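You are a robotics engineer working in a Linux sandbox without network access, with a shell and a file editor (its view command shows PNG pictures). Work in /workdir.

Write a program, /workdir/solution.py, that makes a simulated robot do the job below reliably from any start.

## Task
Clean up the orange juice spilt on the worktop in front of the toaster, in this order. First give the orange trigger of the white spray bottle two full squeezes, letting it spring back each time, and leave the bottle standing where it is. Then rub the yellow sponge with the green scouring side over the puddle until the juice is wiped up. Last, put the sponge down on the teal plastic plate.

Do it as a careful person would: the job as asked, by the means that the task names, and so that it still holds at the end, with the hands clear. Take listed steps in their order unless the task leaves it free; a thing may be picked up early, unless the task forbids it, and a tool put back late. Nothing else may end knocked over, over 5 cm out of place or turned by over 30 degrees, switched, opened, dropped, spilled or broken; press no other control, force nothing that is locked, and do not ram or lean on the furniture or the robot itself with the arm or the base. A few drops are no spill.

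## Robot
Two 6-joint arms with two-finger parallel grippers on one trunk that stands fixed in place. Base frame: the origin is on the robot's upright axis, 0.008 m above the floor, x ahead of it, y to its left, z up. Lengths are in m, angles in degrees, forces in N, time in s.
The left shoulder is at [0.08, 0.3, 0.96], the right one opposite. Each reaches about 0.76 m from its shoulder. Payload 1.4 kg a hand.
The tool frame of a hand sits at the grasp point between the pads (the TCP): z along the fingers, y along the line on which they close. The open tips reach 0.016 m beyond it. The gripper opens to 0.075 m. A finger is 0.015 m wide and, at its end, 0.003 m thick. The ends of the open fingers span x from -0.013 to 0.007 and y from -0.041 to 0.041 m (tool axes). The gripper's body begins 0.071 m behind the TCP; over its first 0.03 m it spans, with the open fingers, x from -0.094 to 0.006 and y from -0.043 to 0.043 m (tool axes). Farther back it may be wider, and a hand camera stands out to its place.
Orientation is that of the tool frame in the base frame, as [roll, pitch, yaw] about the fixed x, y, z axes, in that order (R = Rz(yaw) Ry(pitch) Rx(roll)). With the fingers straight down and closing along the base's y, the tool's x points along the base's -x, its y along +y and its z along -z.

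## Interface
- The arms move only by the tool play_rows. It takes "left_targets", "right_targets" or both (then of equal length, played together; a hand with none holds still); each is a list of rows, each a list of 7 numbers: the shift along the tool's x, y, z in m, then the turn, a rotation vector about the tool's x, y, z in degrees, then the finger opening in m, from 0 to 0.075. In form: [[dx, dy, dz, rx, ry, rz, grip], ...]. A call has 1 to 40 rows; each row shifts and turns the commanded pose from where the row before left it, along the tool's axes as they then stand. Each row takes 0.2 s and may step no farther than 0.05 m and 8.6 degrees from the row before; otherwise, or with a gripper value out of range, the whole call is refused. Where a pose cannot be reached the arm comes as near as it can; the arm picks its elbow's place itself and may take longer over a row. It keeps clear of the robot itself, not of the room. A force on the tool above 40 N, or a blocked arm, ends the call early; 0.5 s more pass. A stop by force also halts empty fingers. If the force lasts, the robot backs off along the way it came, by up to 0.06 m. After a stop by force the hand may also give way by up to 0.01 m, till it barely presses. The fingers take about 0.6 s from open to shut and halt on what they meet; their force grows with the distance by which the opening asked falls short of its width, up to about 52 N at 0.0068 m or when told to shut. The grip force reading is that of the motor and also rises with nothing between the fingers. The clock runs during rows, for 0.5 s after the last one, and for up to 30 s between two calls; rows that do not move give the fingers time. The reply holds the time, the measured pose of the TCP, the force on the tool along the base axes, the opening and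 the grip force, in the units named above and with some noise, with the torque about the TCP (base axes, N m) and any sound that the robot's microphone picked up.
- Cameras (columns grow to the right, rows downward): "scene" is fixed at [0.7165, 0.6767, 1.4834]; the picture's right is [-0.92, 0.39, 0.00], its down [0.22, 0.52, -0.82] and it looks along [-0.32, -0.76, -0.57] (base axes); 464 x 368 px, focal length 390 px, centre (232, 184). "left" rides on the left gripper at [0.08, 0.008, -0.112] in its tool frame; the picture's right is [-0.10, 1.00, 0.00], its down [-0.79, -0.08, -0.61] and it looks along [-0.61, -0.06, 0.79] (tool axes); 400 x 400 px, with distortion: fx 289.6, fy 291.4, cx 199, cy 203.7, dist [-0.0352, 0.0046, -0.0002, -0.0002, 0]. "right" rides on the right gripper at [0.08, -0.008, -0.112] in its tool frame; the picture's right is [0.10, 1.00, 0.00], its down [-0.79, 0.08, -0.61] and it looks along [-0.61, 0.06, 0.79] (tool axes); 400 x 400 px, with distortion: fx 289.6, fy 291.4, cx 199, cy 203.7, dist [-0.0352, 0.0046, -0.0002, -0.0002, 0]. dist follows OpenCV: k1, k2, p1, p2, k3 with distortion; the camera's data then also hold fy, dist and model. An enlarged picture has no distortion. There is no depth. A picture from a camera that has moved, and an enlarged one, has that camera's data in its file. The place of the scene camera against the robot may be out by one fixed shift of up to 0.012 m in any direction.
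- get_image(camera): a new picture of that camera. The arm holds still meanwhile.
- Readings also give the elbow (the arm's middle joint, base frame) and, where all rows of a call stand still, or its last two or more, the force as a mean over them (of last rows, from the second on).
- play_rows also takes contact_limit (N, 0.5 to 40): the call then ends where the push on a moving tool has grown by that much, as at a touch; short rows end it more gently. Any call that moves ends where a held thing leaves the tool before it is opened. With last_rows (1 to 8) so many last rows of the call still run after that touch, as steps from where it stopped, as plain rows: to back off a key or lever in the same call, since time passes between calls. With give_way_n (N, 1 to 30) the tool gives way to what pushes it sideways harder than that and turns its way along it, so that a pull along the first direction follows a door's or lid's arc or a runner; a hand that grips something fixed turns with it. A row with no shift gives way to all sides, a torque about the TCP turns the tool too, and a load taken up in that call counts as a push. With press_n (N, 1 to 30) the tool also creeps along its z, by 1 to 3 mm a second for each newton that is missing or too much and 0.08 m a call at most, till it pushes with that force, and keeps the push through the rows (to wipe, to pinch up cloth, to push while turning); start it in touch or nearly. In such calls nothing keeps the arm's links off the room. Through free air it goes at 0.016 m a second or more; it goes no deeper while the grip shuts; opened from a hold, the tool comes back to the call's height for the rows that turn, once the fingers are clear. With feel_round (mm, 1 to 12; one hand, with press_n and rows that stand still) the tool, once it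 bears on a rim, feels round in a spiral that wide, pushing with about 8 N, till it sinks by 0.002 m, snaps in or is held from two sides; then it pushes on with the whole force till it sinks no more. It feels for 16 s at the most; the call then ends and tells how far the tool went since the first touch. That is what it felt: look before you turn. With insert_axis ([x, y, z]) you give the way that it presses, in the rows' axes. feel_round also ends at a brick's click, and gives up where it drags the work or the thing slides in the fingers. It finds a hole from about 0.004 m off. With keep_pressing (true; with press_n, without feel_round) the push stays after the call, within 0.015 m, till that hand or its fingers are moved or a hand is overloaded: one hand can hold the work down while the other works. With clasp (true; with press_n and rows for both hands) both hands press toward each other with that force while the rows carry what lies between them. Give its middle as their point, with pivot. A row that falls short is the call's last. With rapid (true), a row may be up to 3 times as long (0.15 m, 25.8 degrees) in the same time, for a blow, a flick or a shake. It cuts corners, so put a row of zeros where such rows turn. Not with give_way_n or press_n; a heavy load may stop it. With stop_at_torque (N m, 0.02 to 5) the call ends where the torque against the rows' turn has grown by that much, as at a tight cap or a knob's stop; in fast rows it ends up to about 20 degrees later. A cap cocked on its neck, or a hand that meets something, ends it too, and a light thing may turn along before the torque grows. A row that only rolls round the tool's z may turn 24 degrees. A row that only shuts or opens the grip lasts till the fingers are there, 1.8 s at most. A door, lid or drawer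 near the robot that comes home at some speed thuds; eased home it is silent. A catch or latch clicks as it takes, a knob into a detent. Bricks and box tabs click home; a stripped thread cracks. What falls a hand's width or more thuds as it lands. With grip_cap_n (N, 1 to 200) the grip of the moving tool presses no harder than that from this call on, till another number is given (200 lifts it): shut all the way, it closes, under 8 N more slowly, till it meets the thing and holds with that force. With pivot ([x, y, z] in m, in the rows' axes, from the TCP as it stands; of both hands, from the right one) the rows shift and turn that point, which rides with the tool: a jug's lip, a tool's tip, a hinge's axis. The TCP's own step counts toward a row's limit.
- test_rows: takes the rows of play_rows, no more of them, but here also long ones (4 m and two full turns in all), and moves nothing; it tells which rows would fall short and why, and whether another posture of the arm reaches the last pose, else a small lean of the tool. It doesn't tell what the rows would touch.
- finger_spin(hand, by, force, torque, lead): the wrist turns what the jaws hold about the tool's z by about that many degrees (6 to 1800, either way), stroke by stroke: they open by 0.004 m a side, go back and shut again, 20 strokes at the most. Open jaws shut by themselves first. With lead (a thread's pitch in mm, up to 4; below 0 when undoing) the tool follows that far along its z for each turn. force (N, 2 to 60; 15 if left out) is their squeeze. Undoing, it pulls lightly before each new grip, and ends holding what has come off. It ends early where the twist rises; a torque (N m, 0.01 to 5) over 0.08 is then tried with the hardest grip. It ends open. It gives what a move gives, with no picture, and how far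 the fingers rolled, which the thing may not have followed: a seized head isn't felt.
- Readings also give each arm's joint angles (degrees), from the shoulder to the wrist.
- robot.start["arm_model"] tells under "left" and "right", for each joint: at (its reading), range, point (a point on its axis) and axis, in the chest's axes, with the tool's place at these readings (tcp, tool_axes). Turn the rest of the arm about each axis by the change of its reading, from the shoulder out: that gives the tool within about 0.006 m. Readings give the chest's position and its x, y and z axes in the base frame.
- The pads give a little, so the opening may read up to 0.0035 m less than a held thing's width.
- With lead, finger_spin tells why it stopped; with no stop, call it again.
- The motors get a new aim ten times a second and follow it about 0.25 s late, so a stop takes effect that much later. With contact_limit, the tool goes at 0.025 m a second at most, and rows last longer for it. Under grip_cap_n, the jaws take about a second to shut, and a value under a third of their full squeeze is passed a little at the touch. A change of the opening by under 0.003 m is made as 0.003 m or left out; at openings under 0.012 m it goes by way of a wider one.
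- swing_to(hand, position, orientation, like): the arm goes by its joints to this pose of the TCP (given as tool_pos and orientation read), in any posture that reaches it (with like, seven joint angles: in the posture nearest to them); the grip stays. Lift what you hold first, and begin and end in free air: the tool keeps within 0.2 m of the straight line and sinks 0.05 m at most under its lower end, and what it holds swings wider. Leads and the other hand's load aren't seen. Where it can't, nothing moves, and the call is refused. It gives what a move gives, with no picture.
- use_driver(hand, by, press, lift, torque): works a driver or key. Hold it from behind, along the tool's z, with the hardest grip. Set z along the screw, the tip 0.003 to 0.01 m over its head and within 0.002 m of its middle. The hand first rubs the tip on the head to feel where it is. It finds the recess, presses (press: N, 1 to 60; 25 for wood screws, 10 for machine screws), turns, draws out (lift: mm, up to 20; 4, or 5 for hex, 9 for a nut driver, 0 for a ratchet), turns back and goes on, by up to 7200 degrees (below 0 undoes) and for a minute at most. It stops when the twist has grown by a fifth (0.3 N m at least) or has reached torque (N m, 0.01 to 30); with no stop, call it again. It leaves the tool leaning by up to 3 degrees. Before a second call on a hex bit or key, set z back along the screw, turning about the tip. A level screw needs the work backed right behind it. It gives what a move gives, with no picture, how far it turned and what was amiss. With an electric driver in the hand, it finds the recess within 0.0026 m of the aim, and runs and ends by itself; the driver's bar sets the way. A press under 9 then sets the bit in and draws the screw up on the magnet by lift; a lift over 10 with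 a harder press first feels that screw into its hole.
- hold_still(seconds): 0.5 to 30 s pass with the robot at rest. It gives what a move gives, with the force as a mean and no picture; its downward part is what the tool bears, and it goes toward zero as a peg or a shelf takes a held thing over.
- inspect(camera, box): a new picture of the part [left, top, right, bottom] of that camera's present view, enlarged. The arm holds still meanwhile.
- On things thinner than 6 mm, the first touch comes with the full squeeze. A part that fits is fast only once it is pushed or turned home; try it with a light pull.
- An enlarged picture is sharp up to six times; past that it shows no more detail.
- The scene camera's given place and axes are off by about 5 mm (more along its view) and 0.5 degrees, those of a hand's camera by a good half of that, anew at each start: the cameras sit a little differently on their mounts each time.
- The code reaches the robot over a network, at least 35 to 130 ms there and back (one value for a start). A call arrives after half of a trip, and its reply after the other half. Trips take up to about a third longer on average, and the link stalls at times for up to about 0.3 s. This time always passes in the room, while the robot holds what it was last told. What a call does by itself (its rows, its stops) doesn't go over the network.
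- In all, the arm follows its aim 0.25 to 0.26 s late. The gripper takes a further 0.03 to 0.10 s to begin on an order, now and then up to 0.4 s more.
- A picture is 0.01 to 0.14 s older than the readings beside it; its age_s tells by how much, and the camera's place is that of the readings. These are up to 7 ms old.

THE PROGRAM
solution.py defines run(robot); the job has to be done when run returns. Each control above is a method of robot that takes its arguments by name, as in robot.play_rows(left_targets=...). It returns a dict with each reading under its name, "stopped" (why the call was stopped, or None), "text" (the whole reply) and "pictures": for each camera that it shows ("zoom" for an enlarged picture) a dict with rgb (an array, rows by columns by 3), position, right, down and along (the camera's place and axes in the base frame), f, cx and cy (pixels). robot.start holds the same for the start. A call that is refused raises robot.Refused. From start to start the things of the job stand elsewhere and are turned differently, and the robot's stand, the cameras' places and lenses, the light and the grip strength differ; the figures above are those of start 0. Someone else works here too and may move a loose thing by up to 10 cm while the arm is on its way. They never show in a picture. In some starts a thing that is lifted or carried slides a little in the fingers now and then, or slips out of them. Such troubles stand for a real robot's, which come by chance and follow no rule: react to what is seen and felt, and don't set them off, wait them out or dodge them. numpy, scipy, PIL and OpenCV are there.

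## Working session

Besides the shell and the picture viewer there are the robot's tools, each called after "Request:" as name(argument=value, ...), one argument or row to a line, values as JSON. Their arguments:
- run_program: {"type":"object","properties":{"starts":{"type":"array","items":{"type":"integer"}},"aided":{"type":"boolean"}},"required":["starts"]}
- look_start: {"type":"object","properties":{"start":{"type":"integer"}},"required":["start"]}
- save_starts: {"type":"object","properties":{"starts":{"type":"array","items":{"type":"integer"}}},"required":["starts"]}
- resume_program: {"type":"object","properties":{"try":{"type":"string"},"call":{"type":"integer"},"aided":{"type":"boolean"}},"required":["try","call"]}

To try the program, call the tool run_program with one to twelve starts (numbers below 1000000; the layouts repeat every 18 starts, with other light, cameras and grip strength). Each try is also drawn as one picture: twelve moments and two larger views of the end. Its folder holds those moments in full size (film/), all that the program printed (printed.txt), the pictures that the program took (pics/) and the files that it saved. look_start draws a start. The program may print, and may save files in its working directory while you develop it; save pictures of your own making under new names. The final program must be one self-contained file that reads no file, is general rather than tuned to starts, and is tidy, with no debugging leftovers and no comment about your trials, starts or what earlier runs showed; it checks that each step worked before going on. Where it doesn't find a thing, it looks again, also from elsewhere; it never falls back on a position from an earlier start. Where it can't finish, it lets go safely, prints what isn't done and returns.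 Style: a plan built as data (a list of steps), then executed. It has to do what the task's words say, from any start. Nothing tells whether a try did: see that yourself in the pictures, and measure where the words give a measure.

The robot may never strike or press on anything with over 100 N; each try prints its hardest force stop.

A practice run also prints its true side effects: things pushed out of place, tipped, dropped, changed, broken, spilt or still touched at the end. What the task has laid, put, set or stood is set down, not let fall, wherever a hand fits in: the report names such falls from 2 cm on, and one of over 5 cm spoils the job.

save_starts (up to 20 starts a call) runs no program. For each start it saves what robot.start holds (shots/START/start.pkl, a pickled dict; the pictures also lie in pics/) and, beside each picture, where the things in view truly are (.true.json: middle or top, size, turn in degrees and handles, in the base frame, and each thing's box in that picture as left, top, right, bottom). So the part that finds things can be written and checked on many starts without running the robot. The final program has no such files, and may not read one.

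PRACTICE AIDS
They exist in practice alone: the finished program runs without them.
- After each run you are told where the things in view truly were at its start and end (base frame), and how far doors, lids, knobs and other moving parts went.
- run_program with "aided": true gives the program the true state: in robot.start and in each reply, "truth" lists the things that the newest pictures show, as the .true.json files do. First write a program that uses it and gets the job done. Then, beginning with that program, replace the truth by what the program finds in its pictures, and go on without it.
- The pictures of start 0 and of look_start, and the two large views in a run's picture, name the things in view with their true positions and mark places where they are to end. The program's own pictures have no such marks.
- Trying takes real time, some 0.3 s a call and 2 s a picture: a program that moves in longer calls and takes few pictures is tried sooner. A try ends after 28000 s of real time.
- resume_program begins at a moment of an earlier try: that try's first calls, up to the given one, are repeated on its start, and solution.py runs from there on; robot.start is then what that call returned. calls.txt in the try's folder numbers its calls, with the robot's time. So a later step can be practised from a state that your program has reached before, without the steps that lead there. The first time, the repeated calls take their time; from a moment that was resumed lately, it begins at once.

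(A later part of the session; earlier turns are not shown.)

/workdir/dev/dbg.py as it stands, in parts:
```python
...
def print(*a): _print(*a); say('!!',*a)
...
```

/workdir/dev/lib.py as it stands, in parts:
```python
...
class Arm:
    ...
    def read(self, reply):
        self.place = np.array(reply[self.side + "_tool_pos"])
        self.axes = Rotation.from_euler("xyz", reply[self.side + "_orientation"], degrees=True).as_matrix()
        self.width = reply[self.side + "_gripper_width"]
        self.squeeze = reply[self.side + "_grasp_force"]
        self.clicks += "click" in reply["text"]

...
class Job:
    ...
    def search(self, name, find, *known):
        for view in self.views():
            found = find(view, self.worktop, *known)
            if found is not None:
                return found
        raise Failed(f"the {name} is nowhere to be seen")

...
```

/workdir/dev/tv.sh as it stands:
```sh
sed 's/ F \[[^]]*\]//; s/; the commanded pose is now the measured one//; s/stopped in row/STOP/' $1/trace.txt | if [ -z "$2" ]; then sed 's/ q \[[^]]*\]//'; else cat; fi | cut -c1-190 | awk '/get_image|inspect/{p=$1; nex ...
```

Request:
run_program(
  starts=[37,38,39,40,41,42,43,44,45,46,47,48],
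  aided=true,
)

```text
start 37: the program ran to its end; ended at 100 s after 72 calls; force stops 0; side effects: none; picture: runs/021_start37/film.png
truly, at the start (base frame, m): second spray bottle trigger middle [0.55, -0.286, 1.145], turned to -0.0 degrees (shut 0.0, open 20.0); sponge middle [0.563, -0.001, 0.936]; plastic plate middle [0.652, 0.252, 0.931], turned 36.0 degrees; spray bottle middle [0.526, -0.313, 1.054], turned -132.0 degrees; egg cup middle [0.672, -0.39, 0.947], turned -92.0 degrees; pot cupboard right door middle [0.372, -0.291, 0.492], turned to 15.0 degrees (shut 0.0, open 105.0); pot cupboard left door middle [0.439, 0.133, 0.492], turned to 0.0 degrees (shut 0.0, open 105.0)
truly, at the end (base frame, m): second spray bottle trigger middle [0.55, -0.286, 1.145], turned to -0.0 degrees (shut 0.0, open 20.0); sponge middle [0.654, 0.259, 0.945]; plastic plate middle [0.656, 0.252, 0.931], turned 36.0 degrees; spray bottle middle [0.526, -0.313, 1.054], turned -132.0 degrees; egg cup middle [0.672, -0.39, 0.947], turned -92.0 degrees
truly, parts that move: second spray bottle trigger turns from 0 (shut) to 20 (open) degrees: -0 at the start, -0 to -0 on the way, -0 at the end; pot cupboard right door turns from 0 (shut) to 105 (open) degrees: 15 at the start, 15 to 15 on the way, 15 at the end; pot cupboard left door turns from 0 (shut) to 105 (open) degrees: 0 at the start, 0 to 0 on the way, 0 at the end; left browning slider slides from 0 (shut) to 54 (open) mm: 27 at the start, 27 to 27 on the way, 27 at the end; right browning slider slides from 0 (shut) to 54 (open) mm: 27 at the start, 27 to 27 on the way, 27 at the end; left toaster lever slides from 0 (shut) to 68 (open) mm: -0 at the start, -0 to -0 on the way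, -0 at the end; right toaster lever slides from 0 (shut) to 68 (open) mm: -0 at the start, -0 to -0 on the way, -0 at the end; add thirty seconds key slides from 0 (shut) to 2 (open) mm: -0 at the start, -0 to -0 on the way, -0 at the end
scenario ('sag', 0.014)
Done: sprayed twice, wiped up the juice and put the sponge on the plate.

start 38: the program ran to its end; ended at 114 s after 81 calls; force stops 0; side effects: none; picture: runs/021_start38/film.png
truly, at the start (base frame, m): second spray bottle trigger middle [0.55, -0.26, 1.127], turned to -0.0 degrees (shut 0.0, open 20.0); sponge middle [0.585, 0.05, 0.918]; plastic plate middle [0.556, 0.251, 0.913], turned 138.0 degrees; spray bottle middle [0.528, -0.289, 1.037], turned -127.0 degrees; egg cup middle [0.68, -0.354, 0.929], turned -87.0 degrees; pot cupboard right door middle [0.426, -0.272, 0.474], turned to 0.0 degrees (shut 0.0, open 105.0); pot cupboard left door middle [0.405, 0.148, 0.474], turned to 0.0 degrees (shut 0.0, open 105.0)
truly, at the end (base frame, m): second spray bottle trigger middle [0.55, -0.26, 1.127], turned to -0.0 degrees (shut 0.0, open 20.0); sponge middle [0.556, 0.25, 0.927]; plastic plate middle [0.56, 0.25, 0.913], turned 138.0 degrees; spray bottle middle [0.528, -0.289, 1.037], turned -127.0 degrees; egg cup middle [0.68, -0.354, 0.929], turned -87.0 degrees
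truly, parts that move: second spray bottle trigger turns from 0 (shut) to 20 (open) degrees: -0 at the start, -0 to -0 on the way, -0 at the end; pot cupboard right door turns from 0 (shut) to 105 (open) degrees: 0 at the start, 0 to 0 on the way, 0 at the end; pot cupboard left door turns from 0 (shut) to 105 (open) degrees: 0 at the start, 0 to 0 on the way, 0 at the end; left browning slider slides from 0 (shut) to 54 (open) mm: 27 at the start, 27 to 27 on the way, 27 at the end; right browning slider slides from 0 (shut) to 54 (open) mm: 27 at the start, 27 to 27 on the way, 27 at the end; left toaster lever slides from 0 (shut) to 68 (open) mm: -0 at the start, -0 to -0 on the way, -0 at the end; right toaster lever slides from 0 (shut) to 68 (open) mm: -0 at the start, -0 to -0 on the way, -0 at the end
scenario ('sag', 0.018)
Done: sprayed twice, wiped up the juice and put the sponge on the plate.

start 39: the program ran to its end; ended at 90 s after 81 calls; force stops 0; side effects: none; picture: runs/021_start39/film.png
truly, at the start (base frame, m): second spray bottle trigger middle [0.573, -0.157, 1.126], turned to -0.0 degrees (shut 0.0, open 20.0); sponge middle [0.554, 0.184, 0.917]; plastic plate middle [0.545, 0.363, 0.912], turned -169.0 degrees; spray bottle middle [0.552, -0.187, 1.035], turned -125.0 degrees; egg cup middle [0.706, -0.246, 0.928], turned -85.0 degrees; pot cupboard left door middle [0.413, 0.246, 0.473], turned to 0.0 degrees (shut 0.0, open 105.0); left browning slider middle [0.716, 0.141, 0.945], slid to 0.027 (shut 0.0, open 0.054)
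truly, at the end (base frame, m): second spray bottle trigger middle [0.573, -0.157, 1.126], turned to -0.0 degrees (shut 0.0, open 20.0); sponge middle [0.554, 0.365, 0.926]; plastic plate middle [0.547, 0.363, 0.912], turned -169.0 degrees; spray bottle middle [0.552, -0.187, 1.035], turned -125.0 degrees; egg cup middle [0.706, -0.246, 0.928], turned -85.0 degrees
truly, parts that move: second spray bottle trigger turns from 0 (shut) to 20 (open) degrees: -0 at the start, -0 to -0 on the way, -0 at the end; pot cupboard left door turns from 0 (shut) to 105 (open) degrees: 0 at the start, 0 to 0 on the way, 0 at the end; left browning slider slides from 0 (shut) to 54 (open) mm: 27 at the start, 27 to 27 on the way, 27 at the end; left cancel key slides from 0 (shut) to 2 (open) mm: -0 at the start, -0 to -0 on the way, -0 at the end; right browning slider slides from 0 (shut) to 54 (open) mm: 27 at the start, 27 to 27 on the way, 27 at the end; left toaster lever slides from 0 (shut) to 68 (open) mm: -0 at the start, -0 to -0 on the way, -0 at the end; right toaster lever slides from 0 (shut) to 68 (open) mm: -0 at the start, -0 to -0 on the way, -0 at the end; timer start key slides from 0 (shut) to 2 (open) mm: -0 at the start, -0 to -0 on the way, -0 at the end
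scenario ('row', 42)
Done: sprayed twice, wiped up the juice and put the sponge on the plate.

start 40: the program ran to its end; ended at 103 s after 72 calls; force stops 0; side effects: none; picture: runs/021_start40/film.png
truly, at the start (base frame, m): second spray bottle trigger middle [0.531, -0.264, 1.141], turned to -0.0 degrees (shut 0.0, open 20.0); sponge middle [0.469, 0.018, 0.932]; plastic plate middle [0.557, 0.298, 0.927], turned -27.0 degrees; spray bottle middle [0.507, -0.292, 1.051], turned -130.0 degrees; egg cup middle [0.656, -0.363, 0.943], turned -90.0 degrees; pot cupboard right door middle [0.406, -0.27, 0.488], turned to 0.0 degrees (shut 0.0, open 105.0); pot cupboard left door middle [0.349, 0.157, 0.488], turned to 15.8 degrees (shut 0.0, open 105.0)
truly, at the end (base frame, m): second spray bottle trigger middle [0.531, -0.264, 1.141], turned to -0.0 degrees (shut 0.0, open 20.0); sponge middle [0.55, 0.303, 0.941]; plastic plate middle [0.559, 0.298, 0.927], turned -27.0 degrees; spray bottle middle [0.507, -0.292, 1.051], turned -130.0 degrees; egg cup middle [0.656, -0.363, 0.943], turned -90.0 degrees
truly, parts that move: second spray bottle trigger turns from 0 (shut) to 20 (open) degrees: -0 at the start, -0 to -0 on the way, -0 at the end; pot cupboard right door turns from 0 (shut) to 105 (open) degrees: 0 at the start, 0 to 0 on the way, 0 at the end; pot cupboard left door turns from 0 (shut) to 105 (open) degrees: 15.8 at the start, 15.8 to 15.8 on the way, 15.8 at the end; right browning slider slides from 0 (shut) to 54 (open) mm: 27 at the start, 27 to 27 on the way, 27 at the end; left browning slider slides from 0 (shut) to 54 (open) mm: 27 at the start, 27 to 27 on the way, 27 at the end; left toaster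 lever slides from 0 (shut) to 68 (open) mm: -0 at the start, -0 to -0 on the way, -0 at the end; right toaster lever slides from 0 (shut) to 68 (open) mm: -0 at the start, -0 to -0 on the way, -0 at the end
scenario ('tilt', -20)
Done: sprayed twice, wiped up the juice and put the sponge on the plate.

start 41: the program ran to its end; ended at 136 s after 93 calls; force stops 0; side effects: plastic plate was pushed out of place; picture: runs/021_start41/film.png
truly, at the start (base frame, m): second spray bottle trigger middle [0.55, -0.267, 1.132], turned to -0.0 degrees (shut 0.0, open 20.0); sponge middle [0.64, 0.03, 0.923]; plastic plate middle [0.608, 0.226, 0.917], turned 167.0 degrees; spray bottle middle [0.524, -0.293, 1.041], turned -135.0 degrees; egg cup middle [0.666, -0.378, 0.934], turned -95.0 degrees; pot cupboard right door middle [0.426, -0.262, 0.479], turned to 0.0 degrees (shut 0.0, open 105.0)
truly, at the end (base frame, m): second spray bottle trigger middle [0.55, -0.267, 1.132], turned to -0.0 degrees (shut 0.0, open 20.0); sponge middle [0.664, 0.3, 0.936]; plastic plate middle [0.632, 0.291, 0.917], turned 161.0 degrees; spray bottle middle [0.524, -0.293, 1.041], turned -135.0 degrees; egg cup middle [0.666, -0.378, 0.934], turned -95.0 degrees
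truly, parts that move: second spray bottle trigger turns from 0 (shut) to 20 (open) degrees: -0 at the start, -0 to -0 on the way, -0 at the end; pot cupboard right door turns from 0 (shut) to 105 (open) degrees: 0 at the start, 0 to 0 on the way, 0 at the end; left browning slider slides from 0 (shut) to 54 (open) mm: 27 at the start, 27 to 27 on the way, 27 at the end; left cancel key slides from 0 (shut) to 2 (open) mm: -0 at the start, -0 to -0 on the way, -0 at the end; right browning slider slides from 0 (shut) to 54 (open) mm: 27 at the start, 27 to 27 on the way, 27 at the end; left toaster lever slides from 0 (shut) to 68 (open) mm: -0 at the start, -0 to -0 on the way, -0 at the end; right cancel key slides from 0 (shut) to 2 (open) mm: -0 at the start, -0 to -0 on the way, -0 at the end; right toaster lever slides from 0 (shut) to 68 (open) mm: -0 at the start, -0 to -0 on the way, -0 at the end
scenario ('tilt', 20)
Done: sprayed twice, wiped up the juice and put the sponge on the plate.

start 42: the program ran to its end; ended at 144 s after 91 calls; force stops 0; side effects: none; picture: runs/021_start42/film.png
truly, at the start (base frame, m): second spray bottle trigger middle [0.561, -0.281, 1.133], turned to -0.0 degrees (shut 0.0, open 20.0); sponge middle [0.549, 0.017, 0.925]; plastic plate middle [0.525, 0.276, 0.919], turned 140.0 degrees; spray bottle middle [0.536, -0.308, 1.043], turned -131.0 degrees; egg cup middle [0.683, -0.383, 0.936], turned -91.0 degrees; pot cupboard right door middle [0.368, -0.292, 0.481], turned to 19.3 degrees (shut 0.0, open 105.0); pot cupboard left door middle [0.389, 0.143, 0.481], turned to 15.7 degrees (shut 0.0, open 105.0)
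truly, at the end (base frame, m): second spray bottle trigger middle [0.561, -0.281, 1.133], turned to -0.0 degrees (shut 0.0, open 20.0); sponge middle [0.529, 0.279, 0.934]; plastic plate middle [0.528, 0.276, 0.919], turned 140.0 degrees; spray bottle middle [0.536, -0.308, 1.043], turned -131.0 degrees; egg cup middle [0.683, -0.383, 0.936], turned -91.0 degrees
truly, parts that move: second spray bottle trigger turns from 0 (shut) to 20 (open) degrees: -0 at the start, -0 to -0 on the way, -0 at the end; pot cupboard right door turns from 0 (shut) to 105 (open) degrees: 19.3 at the start, 19.3 to 19.3 on the way, 19.3 at the end; pot cupboard left door turns from 0 (shut) to 105 (open) degrees: 15.7 at the start, 15.7 to 15.7 on the way, 15.7 at the end; left browning slider slides from 0 (shut) to 54 (open) mm: 27 at the start, 27 to 27 on the way, 27 at the end; right browning slider slides from 0 (shut) to 54 (open) mm: 27 at the start, 27 to 27 on the way, 27 at the end; left toaster lever slides from 0 (shut) to 68 (open) mm: -0 at the start, -0 to -0 on the way, -0 at the end; right toaster lever slides from 0 (shut) to 68 (open) mm: -0 at the start, -0 to -0 on the way, -0 at the end
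scenario ('sag', 0.016)
pick up the sponge: its check did not hold
Done: sprayed twice, wiped up the juice and put the sponge on the plate.

start 43: the program ran to its end; ended at 140 s after 95 calls; force stops 0; side effects: none; picture: runs/021_start43/film.png
truly, at the start (base frame, m): second spray bottle trigger middle [0.631, -0.203, 1.145], turned to -0.0 degrees (shut 0.0, open 20.0); sponge middle [0.521, 0.062, 0.936]; plastic plate middle [0.563, 0.252, 0.931], turned 67.0 degrees; spray bottle middle [0.61, -0.233, 1.055], turned -125.0 degrees; egg cup middle [0.764, -0.291, 0.947], turned -85.0 degrees; pot cupboard right door middle [0.507, -0.221, 0.492], turned to 0.0 degrees (shut 0.0, open 105.0); pot cupboard left door middle [0.468, 0.198, 0.492], turned to 0.0 degrees (shut 0.0, open 105.0)
truly, at the end (base frame, m): second spray bottle trigger middle [0.631, -0.203, 1.145], turned to -0.0 degrees (shut 0.0, open 20.0); sponge middle [0.561, 0.257, 0.945]; plastic plate middle [0.563, 0.252, 0.931], turned 67.0 degrees; spray bottle middle [0.61, -0.233, 1.055], turned -125.0 degrees
truly, parts that move: second spray bottle trigger turns from 0 (shut) to 20 (open) degrees: -0 at the start, -0 to -0 on the way, -0 at the end; pot cupboard right door turns from 0 (shut) to 105 (open) degrees: 0 at the start, 0 to 0 on the way, 0 at the end; pot cupboard left door turns from 0 (shut) to 105 (open) degrees: 0 at the start, 0 to 0 on the way, 0 at the end; left browning slider slides from 0 (shut) to 54 (open) mm: 27 at the start, 27 to 27 on the way, 27 at the end; right browning slider slides from 0 (shut) to 54 (open) mm: 27 at the start, 27 to 27 on the way, 27 at the end; left toaster lever slides from 0 (shut) to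 68 (open) mm: -0 at the start, -0 to -0 on the way, -0 at the end; right toaster lever slides from 0 (shut) to 68 (open) mm: -0 at the start, -0 to -0 on the way, -0 at the end
scenario ('tilt', -25)
put the sponge down on the plate: its check did not hold
Done: sprayed twice, wiped up the juice and put the sponge on the plate.

start 44: the program ran to its end; ended at 177 s after 114 calls; force stops 0; side effects: none; picture: runs/021_start44/film.png
truly, at the start (base frame, m): second spray bottle trigger middle [0.6, 0.168, 1.132], turned to -0.0 degrees (shut 0.0, open 20.0); sponge middle [0.451, 0.448, 0.923]; plastic plate middle [0.295, 0.566, 0.917], turned -97.0 degrees; left toaster lever middle [0.626, 0.558, 1.038], slid to -0.0 (shut 0.0, open 0.068); smart display middle [0.519, 0.748, 0.967], turned -47.0 degrees
truly, at the end (base frame, m): second spray bottle trigger middle [0.6, 0.168, 1.132], turned to -0.0 degrees (shut 0.0, open 20.0); sponge middle [0.295, 0.566, 0.932]; plastic plate middle [0.298, 0.569, 0.917], turned -97.0 degrees; smart display middle [0.519, 0.748, 0.967], turned -47.0 degrees; left toaster lever middle [0.626, 0.558, 1.038], slid to -0.0 (shut 0.0, open 0.068)
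truly, parts that move: second spray bottle trigger turns from 0 (shut) to 20 (open) degrees: -0 at the start, -0 to -0 on the way, -0 at the end; left toaster lever slides from 0 (shut) to 68 (open) mm: -0 at the start, -0 to -0 on the way, -0 at the end; right toaster lever slides from 0 (shut) to 68 (open) mm: -0 at the start, -0 to -0 on the way, -0 at the end; left browning slider slides from 0 (shut) to 54 (open) mm: 27 at the start, 27 to 27 on the way, 27 at the end; right browning slider slides from 0 (shut) to 54 (open) mm: 27 at the start, 27 to 27 on the way, 27 at the end
scenario ('plate', 0.1)
put the sponge down on the plate: its check did not hold
Done: sprayed twice, wiped up the juice and put the sponge on the plate.

start 45: the program ran to its end; ended at 94 s after 67 calls; force stops 0; side effects: none; picture: runs/021_start45/film.png
truly, at the start (base frame, m): second spray bottle trigger middle [0.613, -0.258, 1.131], turned to -0.0 degrees (shut 0.0, open 20.0); sponge middle [0.679, 0.055, 0.922]; plastic plate middle [0.542, 0.284, 0.917], turned -13.0 degrees; spray bottle middle [0.589, -0.285, 1.041], turned -131.0 degrees; egg cup middle [0.736, -0.361, 0.934], turned -91.0 degrees; pot cupboard right door middle [0.488, -0.261, 0.478], turned to 0.0 degrees (shut 0.0, open 105.0)
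truly, at the end (base frame, m): second spray bottle trigger middle [0.613, -0.258, 1.131], turned to -0.0 degrees (shut 0.0, open 20.0); sponge middle [0.541, 0.286, 0.931]; plastic plate middle [0.542, 0.284, 0.917], turned -13.0 degrees; spray bottle middle [0.589, -0.285, 1.041], turned -131.0 degrees
truly, parts that move: second spray bottle trigger turns from 0 (shut) to 20 (open) degrees: -0 at the start, -0 to -0 on the way, -0 at the end; pot cupboard right door turns from 0 (shut) to 105 (open) degrees: 0 at the start, 0 to 0 on the way, 0 at the end; left browning slider slides from 0 (shut) to 54 (open) mm: 27 at the start, 27 to 27 on the way, 27 at the end; right browning slider slides from 0 (shut) to 54 (open) mm: 27 at the start, 27 to 27 on the way, 27 at the end; left toaster lever slides from 0 (shut) to 68 (open) mm: -0 at the start, -0 to -0 on the way, -0 at the end; right toaster lever slides from 0 (shut) to 68 (open) mm: -0 at the start, -0 to -0 on the way, -0 at the end
scenario ('none', 0)
Done: sprayed twice, wiped up the juice and put the sponge on the plate.

start 46: the program ran to its end; ended at 83 s after 61 calls; force stops 0; side effects: none; picture: runs/021_start46/film.png
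truly, at the start (base frame, m): second spray bottle trigger middle [0.586, -0.294, 1.127], turned to -0.0 degrees (shut 0.0, open 20.0); sponge middle [0.58, 0.032, 0.918]; plastic plate middle [0.568, 0.284, 0.913], turned -41.0 degrees; spray bottle middle [0.563, -0.322, 1.037], turned -130.0 degrees; egg cup middle [0.711, -0.394, 0.929], turned -90.0 degrees; pot cupboard right door middle [0.461, -0.301, 0.474], turned to 0.0 degrees (shut 0.0, open 105.0)
truly, at the end (base frame, m): second spray bottle trigger middle [0.586, -0.294, 1.127], turned to -0.0 degrees (shut 0.0, open 20.0); sponge middle [0.568, 0.285, 0.927]; plastic plate middle [0.568, 0.284, 0.913], turned -41.0 degrees; spray bottle middle [0.563, -0.322, 1.037], turned -130.0 degrees; egg cup middle [0.711, -0.394, 0.929], turned -90.0 degrees
truly, parts that move: second spray bottle trigger turns from 0 (shut) to 20 (open) degrees: -0 at the start, -0 to -0 on the way, -0 at the end; pot cupboard right door turns from 0 (shut) to 105 (open) degrees: 0 at the start, 0 to 0 on the way, 0 at the end; left browning slider slides from 0 (shut) to 54 (open) mm: 27 at the start, 27 to 27 on the way, 27 at the end; left cancel key slides from 0 (shut) to 2 (open) mm: -0 at the start, -0 to -0 on the way, -0 at the end; right browning slider slides from 0 (shut) to 54 (open) mm: 27 at the start, 27 to 27 on the way, 27 at the end; left toaster lever slides from 0 (shut) to 68 (open) mm: -0 at the start, -0 to -0 on the way, -0 at the end; right cancel key slides from 0 (shut) to 2 (open) mm: -0 at the start, -0 to -0 on the way, -0 at the end; right toaster lever slides from 0 (shut) to 68 (open) mm: -0 at the start, -0 to -0 on the way, -0 at the end
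scenario ('none', 0)
Done: sprayed twice, wiped up the juice and put the sponge on the plate.

start 47: the program ran to its end; ended at 89 s after 63 calls; force stops 0; side effects: none; picture: runs/021_start47/film.png
truly, at the start (base frame, m): second spray bottle trigger middle [0.495, -0.266, 1.143], turned to -0.0 degrees (shut 0.0, open 20.0); sponge middle [0.441, 0.036, 0.934]; plastic plate middle [0.533, 0.208, 0.929], turned 101.0 degrees; spray bottle middle [0.471, -0.293, 1.053], turned -132.0 degrees; egg cup middle [0.616, -0.37, 0.946], turned -92.0 degrees
truly, at the end (base frame, m): second spray bottle trigger middle [0.495, -0.266, 1.143], turned to -0.0 degrees (shut 0.0, open 20.0); sponge middle [0.53, 0.207, 0.943]; plastic plate middle [0.535, 0.208, 0.929], turned 101.0 degrees; spray bottle middle [0.471, -0.293, 1.053], turned -132.0 degrees; egg cup middle [0.616, -0.37, 0.946], turned -92.0 degrees; right browning slider middle [0.668, -0.121, 0.962], slid to 0.027 (shut 0.0, open 0.054); right cancel key middle [0.703, -0.122, 1.113], slid to -0.0 (shut 0.0, open 0.002)
truly, parts that move: second spray bottle trigger turns from 0 (shut) to 20 (open) degrees: -0 at the start, -0 to -0 on the way, -0 at the end; right browning slider slides from 0 (shut) to 54 (open) mm: 27 at the start, 27 to 27 on the way, 27 at the end; right cancel key slides from 0 (shut) to 2 (open) mm: -0 at the start, -0 to -0 on the way, -0 at the end; left browning slider slides from 0 (shut) to 54 (open) mm: 27 at the start, 27 to 27 on the way, 27 at the end; left cancel key slides from 0 (shut) to 2 (open) mm: -0 at the start, -0 to -0 on the way, -0 at the end; left toaster lever slides from 0 (shut) to 68 (open) mm: -0 at the start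, -0 to -0 on the way, -0 at the end; right toaster lever slides from 0 (shut) to 68 (open) mm: -0 at the start, -0 to -0 on the way, -0 at the end
scenario ('none', 0)
Done: sprayed twice, wiped up the juice and put the sponge on the plate.

start 48: the program ran to its end; ended at 81 s after 59 calls; force stops 0; side effects: none; picture: runs/021_start48/film.png
truly, at the start (base frame, m): second spray bottle trigger middle [0.669, -0.127, 1.143], turned to -0.0 degrees (shut 0.0, open 20.0); sponge middle [0.509, 0.099, 0.934]; plastic plate middle [0.678, 0.245, 0.929], turned -163.0 degrees; spray bottle middle [0.648, -0.157, 1.053], turned -125.0 degrees; pot cupboard left door middle [0.511, 0.276, 0.49], turned to 0.0 degrees (shut 0.0, open 105.0); egg cup middle [0.802, -0.217, 0.945], turned -85.0 degrees; left browning slider middle [0.812, 0.171, 0.962], slid to 0.027 (shut 0.0, open 0.054)
truly, at the end (base frame, m): second spray bottle trigger middle [0.669, -0.127, 1.143], turned to -0.0 degrees (shut 0.0, open 20.0); sponge middle [0.682, 0.247, 0.943]; plastic plate middle [0.681, 0.245, 0.929], turned -163.0 degrees; spray bottle middle [0.648, -0.157, 1.053], turned -125.0 degrees
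truly, parts that move: second spray bottle trigger turns from 0 (shut) to 20 (open) degrees: -0 at the start, -0 to -0 on the way, -0 at the end; pot cupboard left door turns from 0 (shut) to 105 (open) degrees: 0 at the start, 0 to 0 on the way, 0 at the end; left browning slider slides from 0 (shut) to 54 (open) mm: 27 at the start, 27 to 27 on the way, 27 at the end; right browning slider slides from 0 (shut) to 54 (open) mm: 27 at the start, 27 to 27 on the way, 27 at the end; left cancel key slides from 0 (shut) to 2 (open) mm: -0 at the start, -0 to -0 on the way, -0 at the end; right cancel key slides from 0 (shut) to 2 (open) mm: -0 at the start, -0 to -0 on the way, -0 at the end; left toaster lever slides from 0 (shut) to 68 (open) mm: -0 at the start, -0 to -0 on the way, -0 at the end; right toaster lever slides from 0 (shut) to 68 (open) mm: -0 at the start, -0 to -0 on the way, -0 at the end
scenario ('none', 0)
Done: sprayed twice, wiped up the juice and put the sponge on the plate.
```

```bash
cd /workdir && for s in 41; do sh dev/tv.sh runs/021_start$s | cut -c1-170 | sed -n '/== wipe/,$p' | head -70; done; for s in 42; do sh dev/tv.sh runs/021_start$s | cut -c1-170 | sed -n '/== pick/,/== wipe/p' | head -50; done; for s in 37 38 40 42 43 45 46 47 48; do echo $s; sh dev/tv.sh runs/021_start$s | sed -n '/== put/,$p' | grep "fit plate" | cut -c1-50,80-130; done
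```

```text
== wipe up the juice
#44   > fit spray bottle S [ 0.529  -0.2997  1.112 ] yaw 44.1 up [-0.01 -0.01  1.  ] m 0.95  1.1s | [0.524, -0.293, 1.041] -135.0 0
#45 t=53.3 l n=7 [0.5397, 0.0613, 0.983] w 0.0424 7.1   
#46 t=54.9 l n=5 [0.5407, -0.0232, 0.995] w 0.0424 6.9   
#47 t=63.5 l n=40 [0.5627, -0.1182, 0.9366] w 0.0425 6.8   
#48 t=72.2 l n=40 [0.5172, -0.1168, 0.936] w 0.0425 7.1   
#49 t=80.8 l n=40 [0.4961, -0.1072, 0.9366] w 0.0425 7.3   
#50 t=82.8 l n=7 [0.5416, -0.0399, 0.9343] w 0.0425 7.0   
#51 t=84.4 l n=5 [0.5268, -0.0197, 0.984] w 0.0424 6.3   
#52 t=86.0 l n=5 [0.5739, 0.0693, 0.9882] w 0.0424 6.6   
#53 t=86.8 r n=1 [0.2893, -0.203, 1.0978] w 0.075 0.1   
#55   > stains [] expected [ 0.5026 -0.1024  0.9105]
== put the sponge down on the plate
#57   > fit plate S [0.6214 0.2303 0.9106] yaw -0.4 up [-0.  0.  1.] m 0.99  0.0s | [0.608, 0.226, 0.917] 167.0 0
INJECT tilt 20
#58 t=90.0 l n=8 [0.545, -0.0806, 0.9996] w 0.0424 6.7   
#59 t=91.6 l n=5 [0.5488, -0.0869, 0.9393] w 0.0425 6.8   
#60 t=93.4 l n=4 [0.5489, -0.0871, 0.9386] w 0.075 0.0   
#61 t=95.7 l n=8 [0.5266, -0.0705, 0.9292] w 0.0749 0.0   
#62 t=97.9 l n=7 [0.5249, -0.0687, 0.9235] w 0.0749 0.1   
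#63 t=99.3 l n=4 [0.5244, -0.0687, 0.9211] w 0.0749 0.1   
#64 t=101.1 l n=4 [0.5298, -0.0606, 0.9207] w 0.0439 5.0   
#65 t=102.2 l n=2 [0.5307, -0.0606, 0.922] w 0.0439 6.0   ['left hand out of reach, approached as far as the arm can: row 2 (row 2: joint 4 at its end (1 is at the should
#66 t=103.2 l n=5 [0.5315, -0.0617, 0.9243] w 0.0439 5.8   ['left hand out of reach, approached as far as the arm can: row 2 (row 2: joint 4 at its end (1 is at the shoul
#67 t=104.2 l n=4 [0.5309, -0.0628, 0.9266] w 0.0439 5.7   ['left hand out of reach, approached as far as the arm can: row 2 (row 2: joint 4 at its end (1 is at the shoul
#68 t=106.4 l n=8 [0.5269, 0.0907, 0.9283] w 0.0439 5.7   
#69 t=107.2 l n=1 [0.5149, 0.1008, 0.9313] w 0.0438 5.7   
#70 t=108.6 l n=4 [0.5275, 0.168, 0.9357] w 0.0438 5.6   
#72   > fit plate S [0.6379 0.2689 0.9105] yaw 0.1 up [-0.  0.  1.] m 0.99  0.0s | [0.624, 0.265, 0.917] 161.0 0
#73 t=110.0 l n=2 [0.5239, 0.1706, 0.9619] w 0.0438 5.0   
#74 t=111.2 l n=3 [0.5406, 0.2098, 0.9712] w 0.0438 5.0   
#76   > fit plate S [0.6457 0.2945 0.9099] yaw -0.3 up [-0.  0.  1.] m 0.99  0.0s | [0.632, 0.291, 0.917] 161.0 0
#77 t=112.3 l n=1 [0.5355, 0.2093, 0.988] w 0.0438 5.6   
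#78 t=113.3 l n=2 [0.5484, 0.2326, 0.9911] w 0.0438 5.3   
#80   > fit plate S [0.6457 0.2945 0.9099] yaw -0.2 up [-0.  0.  1.] m 0.99  0.0s | [0.632, 0.291, 0.917] 161.0 0
#81 t=114.4 l n=1 [0.5387, 0.2349, 0.9845] w 0.0438 5.2   
#82 t=116.0 l n=5 [0.57, 0.2844, 0.9885] w 0.0438 5.5   ['left hand out of reach, approached as far as the arm can: row 4 (row 4: joint 4 at its end (1 is at the shoulder
#83 t=117.6 l n=5 [0.6343, 0.2977, 1.031] w 0.0438 5.4   
#84   > fit plate H [0.6408 0.2976 0.9133] yaw -0.3 up [-0.02 -0.04  1.  ] m 0.99  0.0s | [0.632, 0.291, 0.917] 161.0 0
#85 t=121.0 l n=13 [0.6252, 0.3008, 0.9389] w 0.0438 5.4   
#86 t=122.6 l n=4 [0.6255, 0.3007, 0.939] w 0.0747 0.0   
#87 t=124.7 l n=7 [0.5832, 0.3004, 1.0194] w 0.0747 0.1   
#88 t=128.1 l n=14 [0.311, 0.3004, 1.1057] w 0.0747 0.0   
#90   > fit plate S [0.6465 0.2962 0.9127] yaw -0.1 up [-0.  0.  1.] m 0.99  0.0s | [0.632, 0.291, 0.917] 161.0 0
#92   > fit sponge S [0.6783 0.3015 0.9367] yaw -3.2 up [-0.   -0.01  1.  ] m 0.59  0.2s | [0.664, 0.3, 0.936]  
== take the hands clear
#93 t=136.4 r n=6 [0.3092, -0.3007, 1.0999] w 0.075 0.0   
!! Done: sprayed twice, wiped up the juice and put the sponge on the plate.
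== pick up the sponge
#16   > fit plate S [0.5259 0.2743 0.9163] yaw 0.3 up [0. 0. 1.] m 0.99  0.0s | [0.525, 0.276, 0.919] 140.0 0
#18   > fit sponge S [0.5518 0.0062 0.9233] yaw 22.3 up [ 0. -0.  1.] m 0.94  0.1s | [0.549, 0.017, 0.925]  
#19 t=16.6 l n=14 [0.4922, 0.0444, 1.0377] w 0.0749 0.1   
#20   > fit sponge H [0.5575 0.0102 0.9415] yaw 20.0 up [-0.05 -0.    1.  ] m 0.8  0.1s | [0.549, 0.017, 0.925]  
     tips [-41.   47.9  84.2] [0.5529 0.0099 0.9385]
#21 t=26.4 l n=8 [0.5249, 0.0006, 0.989] w 0.0749 0.2   
#22   > fit sponge H [0.5488 0.0075 0.9382] yaw 21.0 up [-0.05  0.    1.  ] m 0.98  0.2s | [0.549, 0.017, 0.925]  
     tips [-15.3   1.3  37.1] [0.5469 0.0075 0.9374]
#23 t=28.2 l n=2 [0.5338, 0.0039, 0.9754] w 0.0749 0.0   
#24 t=29.0 l n=1 [0.5389, 0.0012, 0.9724] w 0.0749 0.1   
#25 t=29.9 l n=1 [0.5335, 0.0047, 0.9641] w 0.0749 0.0   
#26 t=31.0 l n=2 [0.5371, 0.0032, 0.98] w 0.0749 0.1   
#27 t=32.0 l n=2 [0.534, 0.0048, 0.9725] w 0.0749 0.0   
#28   > fit sponge H [0.5485 0.009  0.9376] yaw 21.2 up [-0.06  0.    1.  ] m 0.97  0.1s | [0.549, 0.017, 0.925]  
     tips [-6.4  0.9 20.7] [0.5474 0.0091 0.9372]
#29 t=33.7 l n=2 [0.5372, 0.0028, 0.9408] w 0.0749 0.0   
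#30 t=34.5 l n=1 [0.5351, 0.006, 0.9408] w 0.0749 0.1   
#31 t=35.4 l n=1 [0.5385, 0.003, 0.9501] w 0.0749 0.0   
#32 t=37.0 l n=4 [0.5397, 0.0029, 0.9529] w 0.0439 5.5   
#33 t=38.0 l n=2 [0.5388, 0.0031, 0.9838] w 0.0452 1.4   
!! pick up the sponge: its check did not hold
#34 t=40.4 l n=4 [0.5386, 0.003, 0.9843] w 0.0749 0.0   
#35 t=41.9 l n=4 [0.5032, -0.0073, 1.0179] w 0.0749 0.1   
#36 t=46.9 l n=22 [0.31, 0.3001, 1.1055] w 0.0749 0.0   
#38   > fit plate S [0.5259 0.2745 0.9164] yaw -0.2 up [0.   0.01 1.  ] m 0.82  0.0s | [0.525, 0.276, 0.919] 140.0 0
#40   > fit sponge S [0.5618 0.0012 0.9235] yaw 17.0 up [ 0. -0.  1.] m 0.9  0.1s | [0.559, 0.012, 0.925]  
#41 t=51.0 l n=14 [0.4975, 0.0394, 1.0373] w 0.0749 0.0   
#42   > fit sponge H [0.5683 0.0035 0.9415] yaw 15.0 up [-0.06 -0.    1.  ] m 0.86  0.2s | [0.559, 0.012, 0.925]  
     tips [-49.5  47.1  84.5] [0.5632 0.0032 0.9377]
#43 t=61.6 l n=7 [0.5387, -0.0043, 0.9894] w 0.0749 0.1   
#44   > fit sponge H [0.559  0.0024 0.9386] yaw 15.8 up [-0.06  0.    1.  ] m 0.97  0.1s | [0.559, 0.012, 0.925]  
     tips [-11.6  -1.7  36.9] [0.5569 0.0025 0.938 ]
#45 t=63.3 l n=2 [0.5443, -0.0001, 0.9634] w 0.0749 0.0   
#46 t=64.3 l n=2 [0.5459, -0.0006, 0.9838] w 0.0749 0.0   
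#47 t=65.4 l n=2 [0.5451, -0.0006, 0.9711] w 0.0749 0.0   
#48   > fit sponge H [0.5588 0.0045 0.9382] yaw 16.3 up [-0.06 -0.    1.  ] m 0.98  0.1s | [0.559, 0.012, 0.925]  
     tips [-5.8 -1.4 18.7] [0.5577 0.0045 0.9379]
#49 t=67.2 l n=2 [0.5452, 0.0031, 0.9434] w 0.0749 0.1   
#50 t=68.0 l n=1 [0.5478, 0.0011, 0.9464] w 0.0749 0.1   
#51 t=69.7 l n=4 [0.5493, 0.0012, 0.9488] w 0.0439 6.5   
#52 t=70.8 l n=2 [0.549, 0.0006, 0.9758] w 0.0439 5.8   
== wipe up the juice
37
#46   > fit plate S [0.6571 0.2623 0.9187] yaw -0.0s | [0.652, 0.252, 0.931] 36.0 0
#60   > fit plate S [0.6565 0.2626 0.9195] yaw 0.7s | [0.652, 0.252, 0.931] 36.0 0
#63   > fit plate H [0.6526 0.2566 0.9177] yaw 0.69  0.0s | [0.652, 0.252, 0.931] 36.0 0
#69   > fit plate S [0.6603 0.2623 0.9192] yaw -0.0s | [0.656, 0.252, 0.931] 36.0 0
38
#54   > fit plate S [0.5609 0.2363 0.9008] yaw 0.39  0.0s | [0.556, 0.251, 0.913] 138.0 0
#69   > fit plate S [0.561  0.2363 0.9006] yaw -0.99  0.0s | [0.556, 0.251, 0.913] 138.0 0
#72   > fit plate H [0.5544 0.2528 0.8972] yaw 0.70.0s | [0.556, 0.251, 0.913] 138.0 0
#78   > fit plate S [0.5652 0.2359 0.9007] yaw -0.98  0.0s | [0.56, 0.25, 0.913] 138.0 0
40
#45   > fit plate S [0.5523 0.303  0.9058] yaw -0.0s | [0.557, 0.298, 0.927] -27.0 0
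#60   > fit plate S [0.5519 0.3031 0.9064] yaw -0.0s | [0.557, 0.298, 0.927] -27.0 0
#63   > fit plate H [0.5546 0.2999 0.9073] yaw -0.99  0.0s | [0.557, 0.298, 0.927] -27.0 0
#69   > fit plate S [0.5546 0.3033 0.9063] yaw -0.0s | [0.559, 0.298, 0.927] -27.0 0
42
#66   > fit plate S [0.5259 0.2744 0.9163] yaw 0.30.0s | [0.525, 0.276, 0.919] 140.0 0
#79   > fit plate S [0.526  0.2742 0.9157] yaw 0.3 [0.525, 0.276, 0.919] 140.0 0
#82   > fit plate H [0.5321 0.2809 0.9205] yaw 0.09  0.0s | [0.525, 0.276, 0.919] 140.0 0
#88   > fit plate S [0.5287 0.2741 0.9159] yaw -0. 0.0s | [0.528, 0.276, 0.919] 140.0 0
43
#43   > fit plate S [0.5535 0.2486 0.9128] yaw -0.99  0.0s | [0.563, 0.252, 0.931] 67.0 0
#60   > fit plate S [0.5536 0.2486 0.9125] yaw -0. 0.0s | [0.563, 0.252, 0.931] 67.0 0
#64   > fit plate S [0.5533 0.2487 0.9128] yaw 0.10.0s | [0.563, 0.252, 0.931] 67.0 0
#79   > fit plate S [0.553  0.2488 0.9133] yaw -0. 0.0s | [0.563, 0.252, 0.931] 67.0 0
#83   > fit plate S [0.554  0.2485 0.912 ] yaw -0.0s | [0.563, 0.252, 0.931] 67.0 0
#86   > fit plate H [0.5672 0.2586 0.9174] yaw 0.59  0.0s | [0.563, 0.252, 0.931] 67.0 0
#92   > fit plate S [0.5531 0.2488 0.913 ] yaw -0.98  0.0s | [0.563, 0.252, 0.931] 67.0 0
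45
#51   > fit plate S [0.5359 0.2822 0.9004] yaw 0.1s | [0.542, 0.284, 0.917] -13.0 0
#55   > fit plate S [0.5358 0.2822 0.9003] yaw 0.3s | [0.542, 0.284, 0.917] -13.0 0
#58   > fit plate H [0.5428 0.2878 0.9085] yaw -1.0  0.1s | [0.542, 0.284, 0.917] -13.0 0
#64   > fit plate S [0.5357 0.2823 0.9005] yaw -0.0s | [0.542, 0.284, 0.917] -13.0 0
46
#49   > fit plate S [0.5691 0.2773 0.8993] yaw -0.0s | [0.568, 0.284, 0.913] -41.0 0
#52   > fit plate H [0.5727 0.2863 0.9067] yaw -0.0  0.0s | [0.568, 0.284, 0.913] -41.0 0
#58   > fit plate S [0.5695 0.2755 0.8996] yaw 0.48  0.0s | [0.568, 0.284, 0.913] -41.0 0
47
#47   > fit plate S [0.5327 0.2088 0.9096] yaw -0.0s | [0.533, 0.208, 0.929] 101.0 0
#51   > fit plate S [0.5326 0.2088 0.9094] yaw 0.5s | [0.533, 0.208, 0.929] 101.0 0
#54   > fit plate H [0.5344 0.2075 0.9186] yaw -1.0.0s | [0.533, 0.208, 0.929] 101.0 0
#60   > fit plate S [0.5339 0.2087 0.9098] yaw 0.2 [0.535, 0.208, 0.929] 101.0 0
48
#43   > fit plate S [0.6827 0.2476 0.92  ] yaw 0.3s | [0.678, 0.245, 0.929] -163.0 0
#47   > fit plate S [0.6828 0.2477 0.9199] yaw -0.0s | [0.678, 0.245, 0.929] -163.0 0
#50   > fit plate H [0.6832 0.245  0.9236] yaw 0.3  0.1s | [0.678, 0.245, 0.929] -163.0 0
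#56   > fit plate S [0.6857 0.2476 0.9198] yaw 0.0s | [0.681, 0.245, 0.929] -163.0 0
```

```bash
cd /workdir/dev && cat > q13.py <<'EOF'
import re,glob,sys,numpy as np
np.set_printoptions(suppress=True,linewidth=200)
v=lambda s:np.array([float(x) for x in s.replace(',',' ').split()])
for run in sorted(sum((glob.glob(f'/workdir/runs/{p}*') for p in sys.argv[1:]),[])):
    T=open(run+'/trace.txt').read().split('\n'); sp=None; seq=[]
    for l in T:
        m=re.search(r'tips \[.*?\] \[(.*?)\]',l)
        if m: sp=v(m[1]); seq=[]; continue
        m=re.match(r'#\d+ t=\S+ l n=\d+ \[(.*?)\] F \[(.*?)\] w (\S+) (\S+)',l)
        if m and sp is not None: seq.append((round((v(m[1])[2]-sp[2]-.008)*1e3,1),float(m[3]),float(m[4]),v(m[2])[2]))
        elif sp is not None and l.startswith(('==','!!')):
            if any(.0415<s[1]<.047 for s in seq): print(run[14:],[s[0] for s in seq if s[1]>.07],'grip',[(s[0],s[2]) for s in seq if s[1]<.07],l[:2])
            sp=None
EOF
python3 q13.py 016 017 018 019 020 021 | sed 's/np.float64//g'
```

```text
016_start26 [(0.3)] grip [((-0.6), 6.8), ((19.9), 6.1)] ==
017_start19 [(-5.7), (-5.6), (0.3)] grip [((3.0), 6.8), ((33.6), 6.0)] ==
017_start22 [(-0.9)] grip [((-0.7), 7.3), ((-0.6), 6.8), ((22.3), 6.1)] ==
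017_start23 [(-0.2)] grip [((2.5), 6.4), ((2.6), 6.4), ((30.9), 6.6)] ==
017_start24 [(-5.7), (2.4)] grip [((4.3), 6.4), ((34.2), 5.2)] ==
017_start25 [(4.9), (0.0)] grip [((1.4), 6.1), ((18.1), 5.5)] ==
017_start27 [(-2.4)] grip [((-1.9), 6.7), ((27.1), 6.2)] ==
017_start28 [(5.7), (-2.5), (-2.2)] grip [((-0.6), 6.3), ((17.4), 6.5)] ==
017_start31 [(0.4)] grip [((2.6), 6.9), ((2.6), 6.2), ((31.5), 6.2)] ==
017_start32 [(1.4), (-2.0), (0.2)] grip [((1.5), 6.7), ((1.5), 6.3), ((23.3), 6.5)] ==
017_start33 [(-0.8)] grip [((0.8), 7.0), ((0.8), 6.5), ((25.9), 6.4)] ==
017_start34 [(3.1), (0.9)] grip [((2.3), 6.2), ((2.9), 6.9), ((30.2), 7.0)] ==
017_start36 [(0.8)] grip [((1.3), 6.2), ((21.4), 5.7)] ==
018_start100 [(10.0), (-6.3), (-2.4)] grip [((0.4), 7.0), ((0.0), 6.5), ((14.0), 6.5)] ==
018_start110 [(-4.4), (-3.6), (0.3)] grip [((3.5), 6.8), ((3.6), 6.9), ((30.4), 6.3)] ==
018_start1101 [(-1.1)] grip [((-0.5), 6.8), ((-0.7), 6.5), ((25.1), 6.7)] ==
018_start111111 [(-1.7), (-0.9)] grip [((1.6), 6.6), ((1.4), 6.1), ((27.9), 6.2)] ==
018_start2102 [(1.8), (0.1)] grip [((0.5), 6.8), ((16.3), 6.3)] ==
018_start3103 [(3.3), (1.3), (1.3)] grip [((0.1), 6.6), ((18.5), 6.2)] ==
018_start40104 [(1.1)] grip [((2.0), 5.9), ((20.4), 5.6)] ==
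018_start50105 [(2.3), (0.9)] grip [((1.4), 6.7), ((1.5), 6.9), ((21.7), 6.4)] ==
018_start600106 [(-0.1), (-1.8)] grip [((0.1), 6.4), ((23.3), 6.2)] ==
018_start700107 [(-0.5), (2.1)] grip [((5.2), 6.1), ((5.2), 6.8), ((33.3), 5.6)] ==
018_start8108 [(2.5), (-1.0)] grip [((0.3), 7.1), ((0.3), 6.5), ((21.8), 7.0)] ==
018_start9109 [(2.0), (-1.8)] grip [((0.1), 6.3), ((19.0), 6.1)] ==
019_start37 [(-2.2), (21.6), (56.3)] grip [((-1.3), 7.0), ((-1.3), 7.0), ((21.0), 6.7), ((54.5), 0.1), ((29.4), 0.0)] !!
019_start37 [(-3.2), (0.2)] grip [((4.0), 5.8), ((30.2), 5.9)] ==
019_start38 [(-4.8), (0.5)] grip [((4.4), 5.9), ((26.8), 5.5)] ==
019_start38 [(4.2), (-0.3)] grip [((1.0), 6.1), ((22.3), 6.1), ((33.0), 6.2), ((1.3), 6.5), ((0.9), 6.4), ((-0.2), 6.6), ((14.6), 5.9), ((41.3), 5.7)] ==
019_start39 [(-0.2)] grip [((1.2), 6.1), ((1.2), 5.9), ((27.6), 5.8)] ==
019_start40 [(-6.5), (0.3)] grip [((3.4), 6.2), ((27.8), 5.7)] ==
019_start40 [(0.9), (6.7), (75.8), (165.6)] grip [((1.5), 6.5), ((22.4), 5.9), ((45.7), 5.6), ((7.7), 6.5)] ==
019_start41 [(3.2), (0.6)] grip [((1.6), 7.0), ((22.4), 6.3)] ==
019_start42 [(-3.4), (-2.3)] grip [((-0.3), 6.3), ((33.7), 6.7)] ==
019_start43 [(0.7), (-4.3), (-1.5)] grip [((-0.6), 6.6), ((22.6), 6.8)] ==
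019_start45 [(2.3)] grip [((3.1), 6.7), ((3.0), 6.3), ((27.6), 6.1)] ==
019_start46 [(3.8), (2.5), (-2.4)] grip [((-0.8), 6.4), ((16.6), 6.2)] ==
019_start47 [(2.1), (-0.8)] grip [((0.2), 6.5), ((0.1), 6.5), ((26.9), 6.2)] ==
019_start48 [(1.0)] grip [((1.1), 7.2), ((19.8), 6.1)] ==
019_start49 [(3.8), (0.6)] grip [((-0.2), 6.0), ((25.5), 5.7)] ==
019_start49 [(1.1), (2.2), (74.7), (153.5)] grip [((0.0), 6.9), ((19.3), 5.4), ((39.3), 5.7), ((7.3), 6.4)] ==
020_start37 [(0.2), (4.1), (75.8), (168.3)] grip [((3.1), 6.6), ((3.0), 6.2), ((26.9), 5.8), ((56.7), 5.5), ((9.4), 6.5)] ==
020_start39 [(-3.7), (-3.5), (7.1)] grip [((9.3), 5.5), ((9.3), 5.8), ((38.1), 4.7)] ==
020_start40 [(-2.1), (-2.9), (0.2)] grip [((4.4), 5.7), ((29.5), 5.3)] ==
020_start40 [(1.6), (5.3), (75.6), (165.3)] grip [((1.6), 5.7), ((20.7), 5.5), ((51.4), 5.4), ((8.3), 5.5)] ==
020_start41 [(-5.8), (0.3)] grip [((4.0), 6.4), ((27.0), 5.8)] ==
020_start41 [(2.3), (-4.4), (-0.5), (6.0), (75.7), (164.4)] grip [((3.0), 6.4), ((2.6), 6.4), ((13.1), 6.1), ((54.2), 6.4), ((7.4), 7.1)] ==
020_start42 [(-6.4), (3.3), (-2.7)] grip [((-1.7), 7.5), ((28.0), 6.5)] ==
020_start42 [(-0.9), (3.1), (1.2), (4.8), (77.5), (166.5)] grip [((1.4), 6.4), ((20.2), 6.2), ((43.7), 5.5), ((11.3), 6.6)] ==
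020_start43 [(0.9)] grip [((0.8), 6.3), ((18.0), 6.1)] ==
020_start43 [(1.2), (7.2), (76.0), (160.2)] grip [((1.4), 6.2), ((17.2), 6.0), ((46.3), 5.1), ((7.3), 5.9)] ==
020_start44 [(1.3)] grip [((1.3), 6.9), ((2.0), 7.0), ((28.8), 6.2)] ==
020_start44 [(0.7), (4.1), (78.1), (164.6)] grip [((0.4), 6.8), ((13.7), 6.1), ((49.7), 5.8), ((48.3), 6.4), ((9.6), 7.4)] ==
020_start45 [(3.6), (-0.8)] grip [((0.8), 6.8), ((0.7), 6.9), ((26.6), 6.5)] ==
020_start46 [(3.5), (-1.9)] grip [((-2.4), 6.5), ((17.6), 6.3)] ==
020_start47 [(2.8), (0.6)] grip [((-0.8), 6.9), ((0.6), 6.8), ((26.4), 5.7)] ==
020_start48 [(1.3)] grip [((0.1), 7.6), ((20.3), 6.0)] ==
020_start49 [(-2.4), (0.8)] grip [((1.9), 6.4), ((26.3), 5.9)] ==
020_start49 [(1.9), (2.4), (77.6), (152.5)] grip [((2.4), 5.7), ((21.1), 5.0), ((46.7), 5.1), ((8.3), 6.5)] ==
021_start38 [(0.0)] grip [((-0.4), 6.8), ((22.7), 6.5)] ==
021_start39 [(-4.7), (0.5)] grip [((2.9), 6.1), ((3.0), 6.1), ((29.7), 6.0)] ==
021_start40 [(-3.1), (-2.9), (2.7)] grip [((3.7), 5.9), ((28.2), 5.3)] ==
021_start41 [(-3.4), (1.4), (-4.1)] grip [((-1.2), 6.3), ((22.5), 6.4)] ==
021_start42 [(-4.4), (-4.4), (4.9)] grip [((7.7), 5.5), ((38.6), 1.4)] !!
021_start42 [(-2.5), (0.5)] grip [((2.9), 6.5), ((29.9), 5.8)] ==
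021_start43 [(2.3)] grip [((3.3), 6.0), ((20.6), 5.3)] ==
021_start43 [(4.3), (-4.8), (-4.6), (1.0), (72.4), (160.6)] grip [((-3.0), 6.9), ((21.0), 3.8), ((39.6), 6.4), ((47.2), 6.6), ((46.9), 6.3), ((47.3), 6.7), ((1.7), 7.0)] ==
021_start44 [(-0.4)] grip [((0.4), 6.5), ((0.7), 6.5), ((27.4), 6.1)] ==
021_start44 [(0.3), (3.4), (78.3), (163.0)] grip [((0.5), 6.8), ((0.8), 6.7), ((28.4), 6.0), ((50.5), 5.6), ((52.4), 6.3), ((56.9), 6.2), ((53.7), 6.5), ((56.8), 6.0), ((53.3), 6.2), ((8.9), 7.3)] ==
021_start45 [(-1.4)] grip [((-2.3), 7.0), ((-2.2), 6.5), ((19.2), 6.4)] ==
021_start46 [(4.7), (-1.5)] grip [((-1.1), 6.9), ((14.5), 7.0)] ==
021_start47 [(2.1), (-2.8), (-2.6)] grip [((0.7), 6.4), ((0.5), 6.3), ((18.9), 6.4)] ==
```

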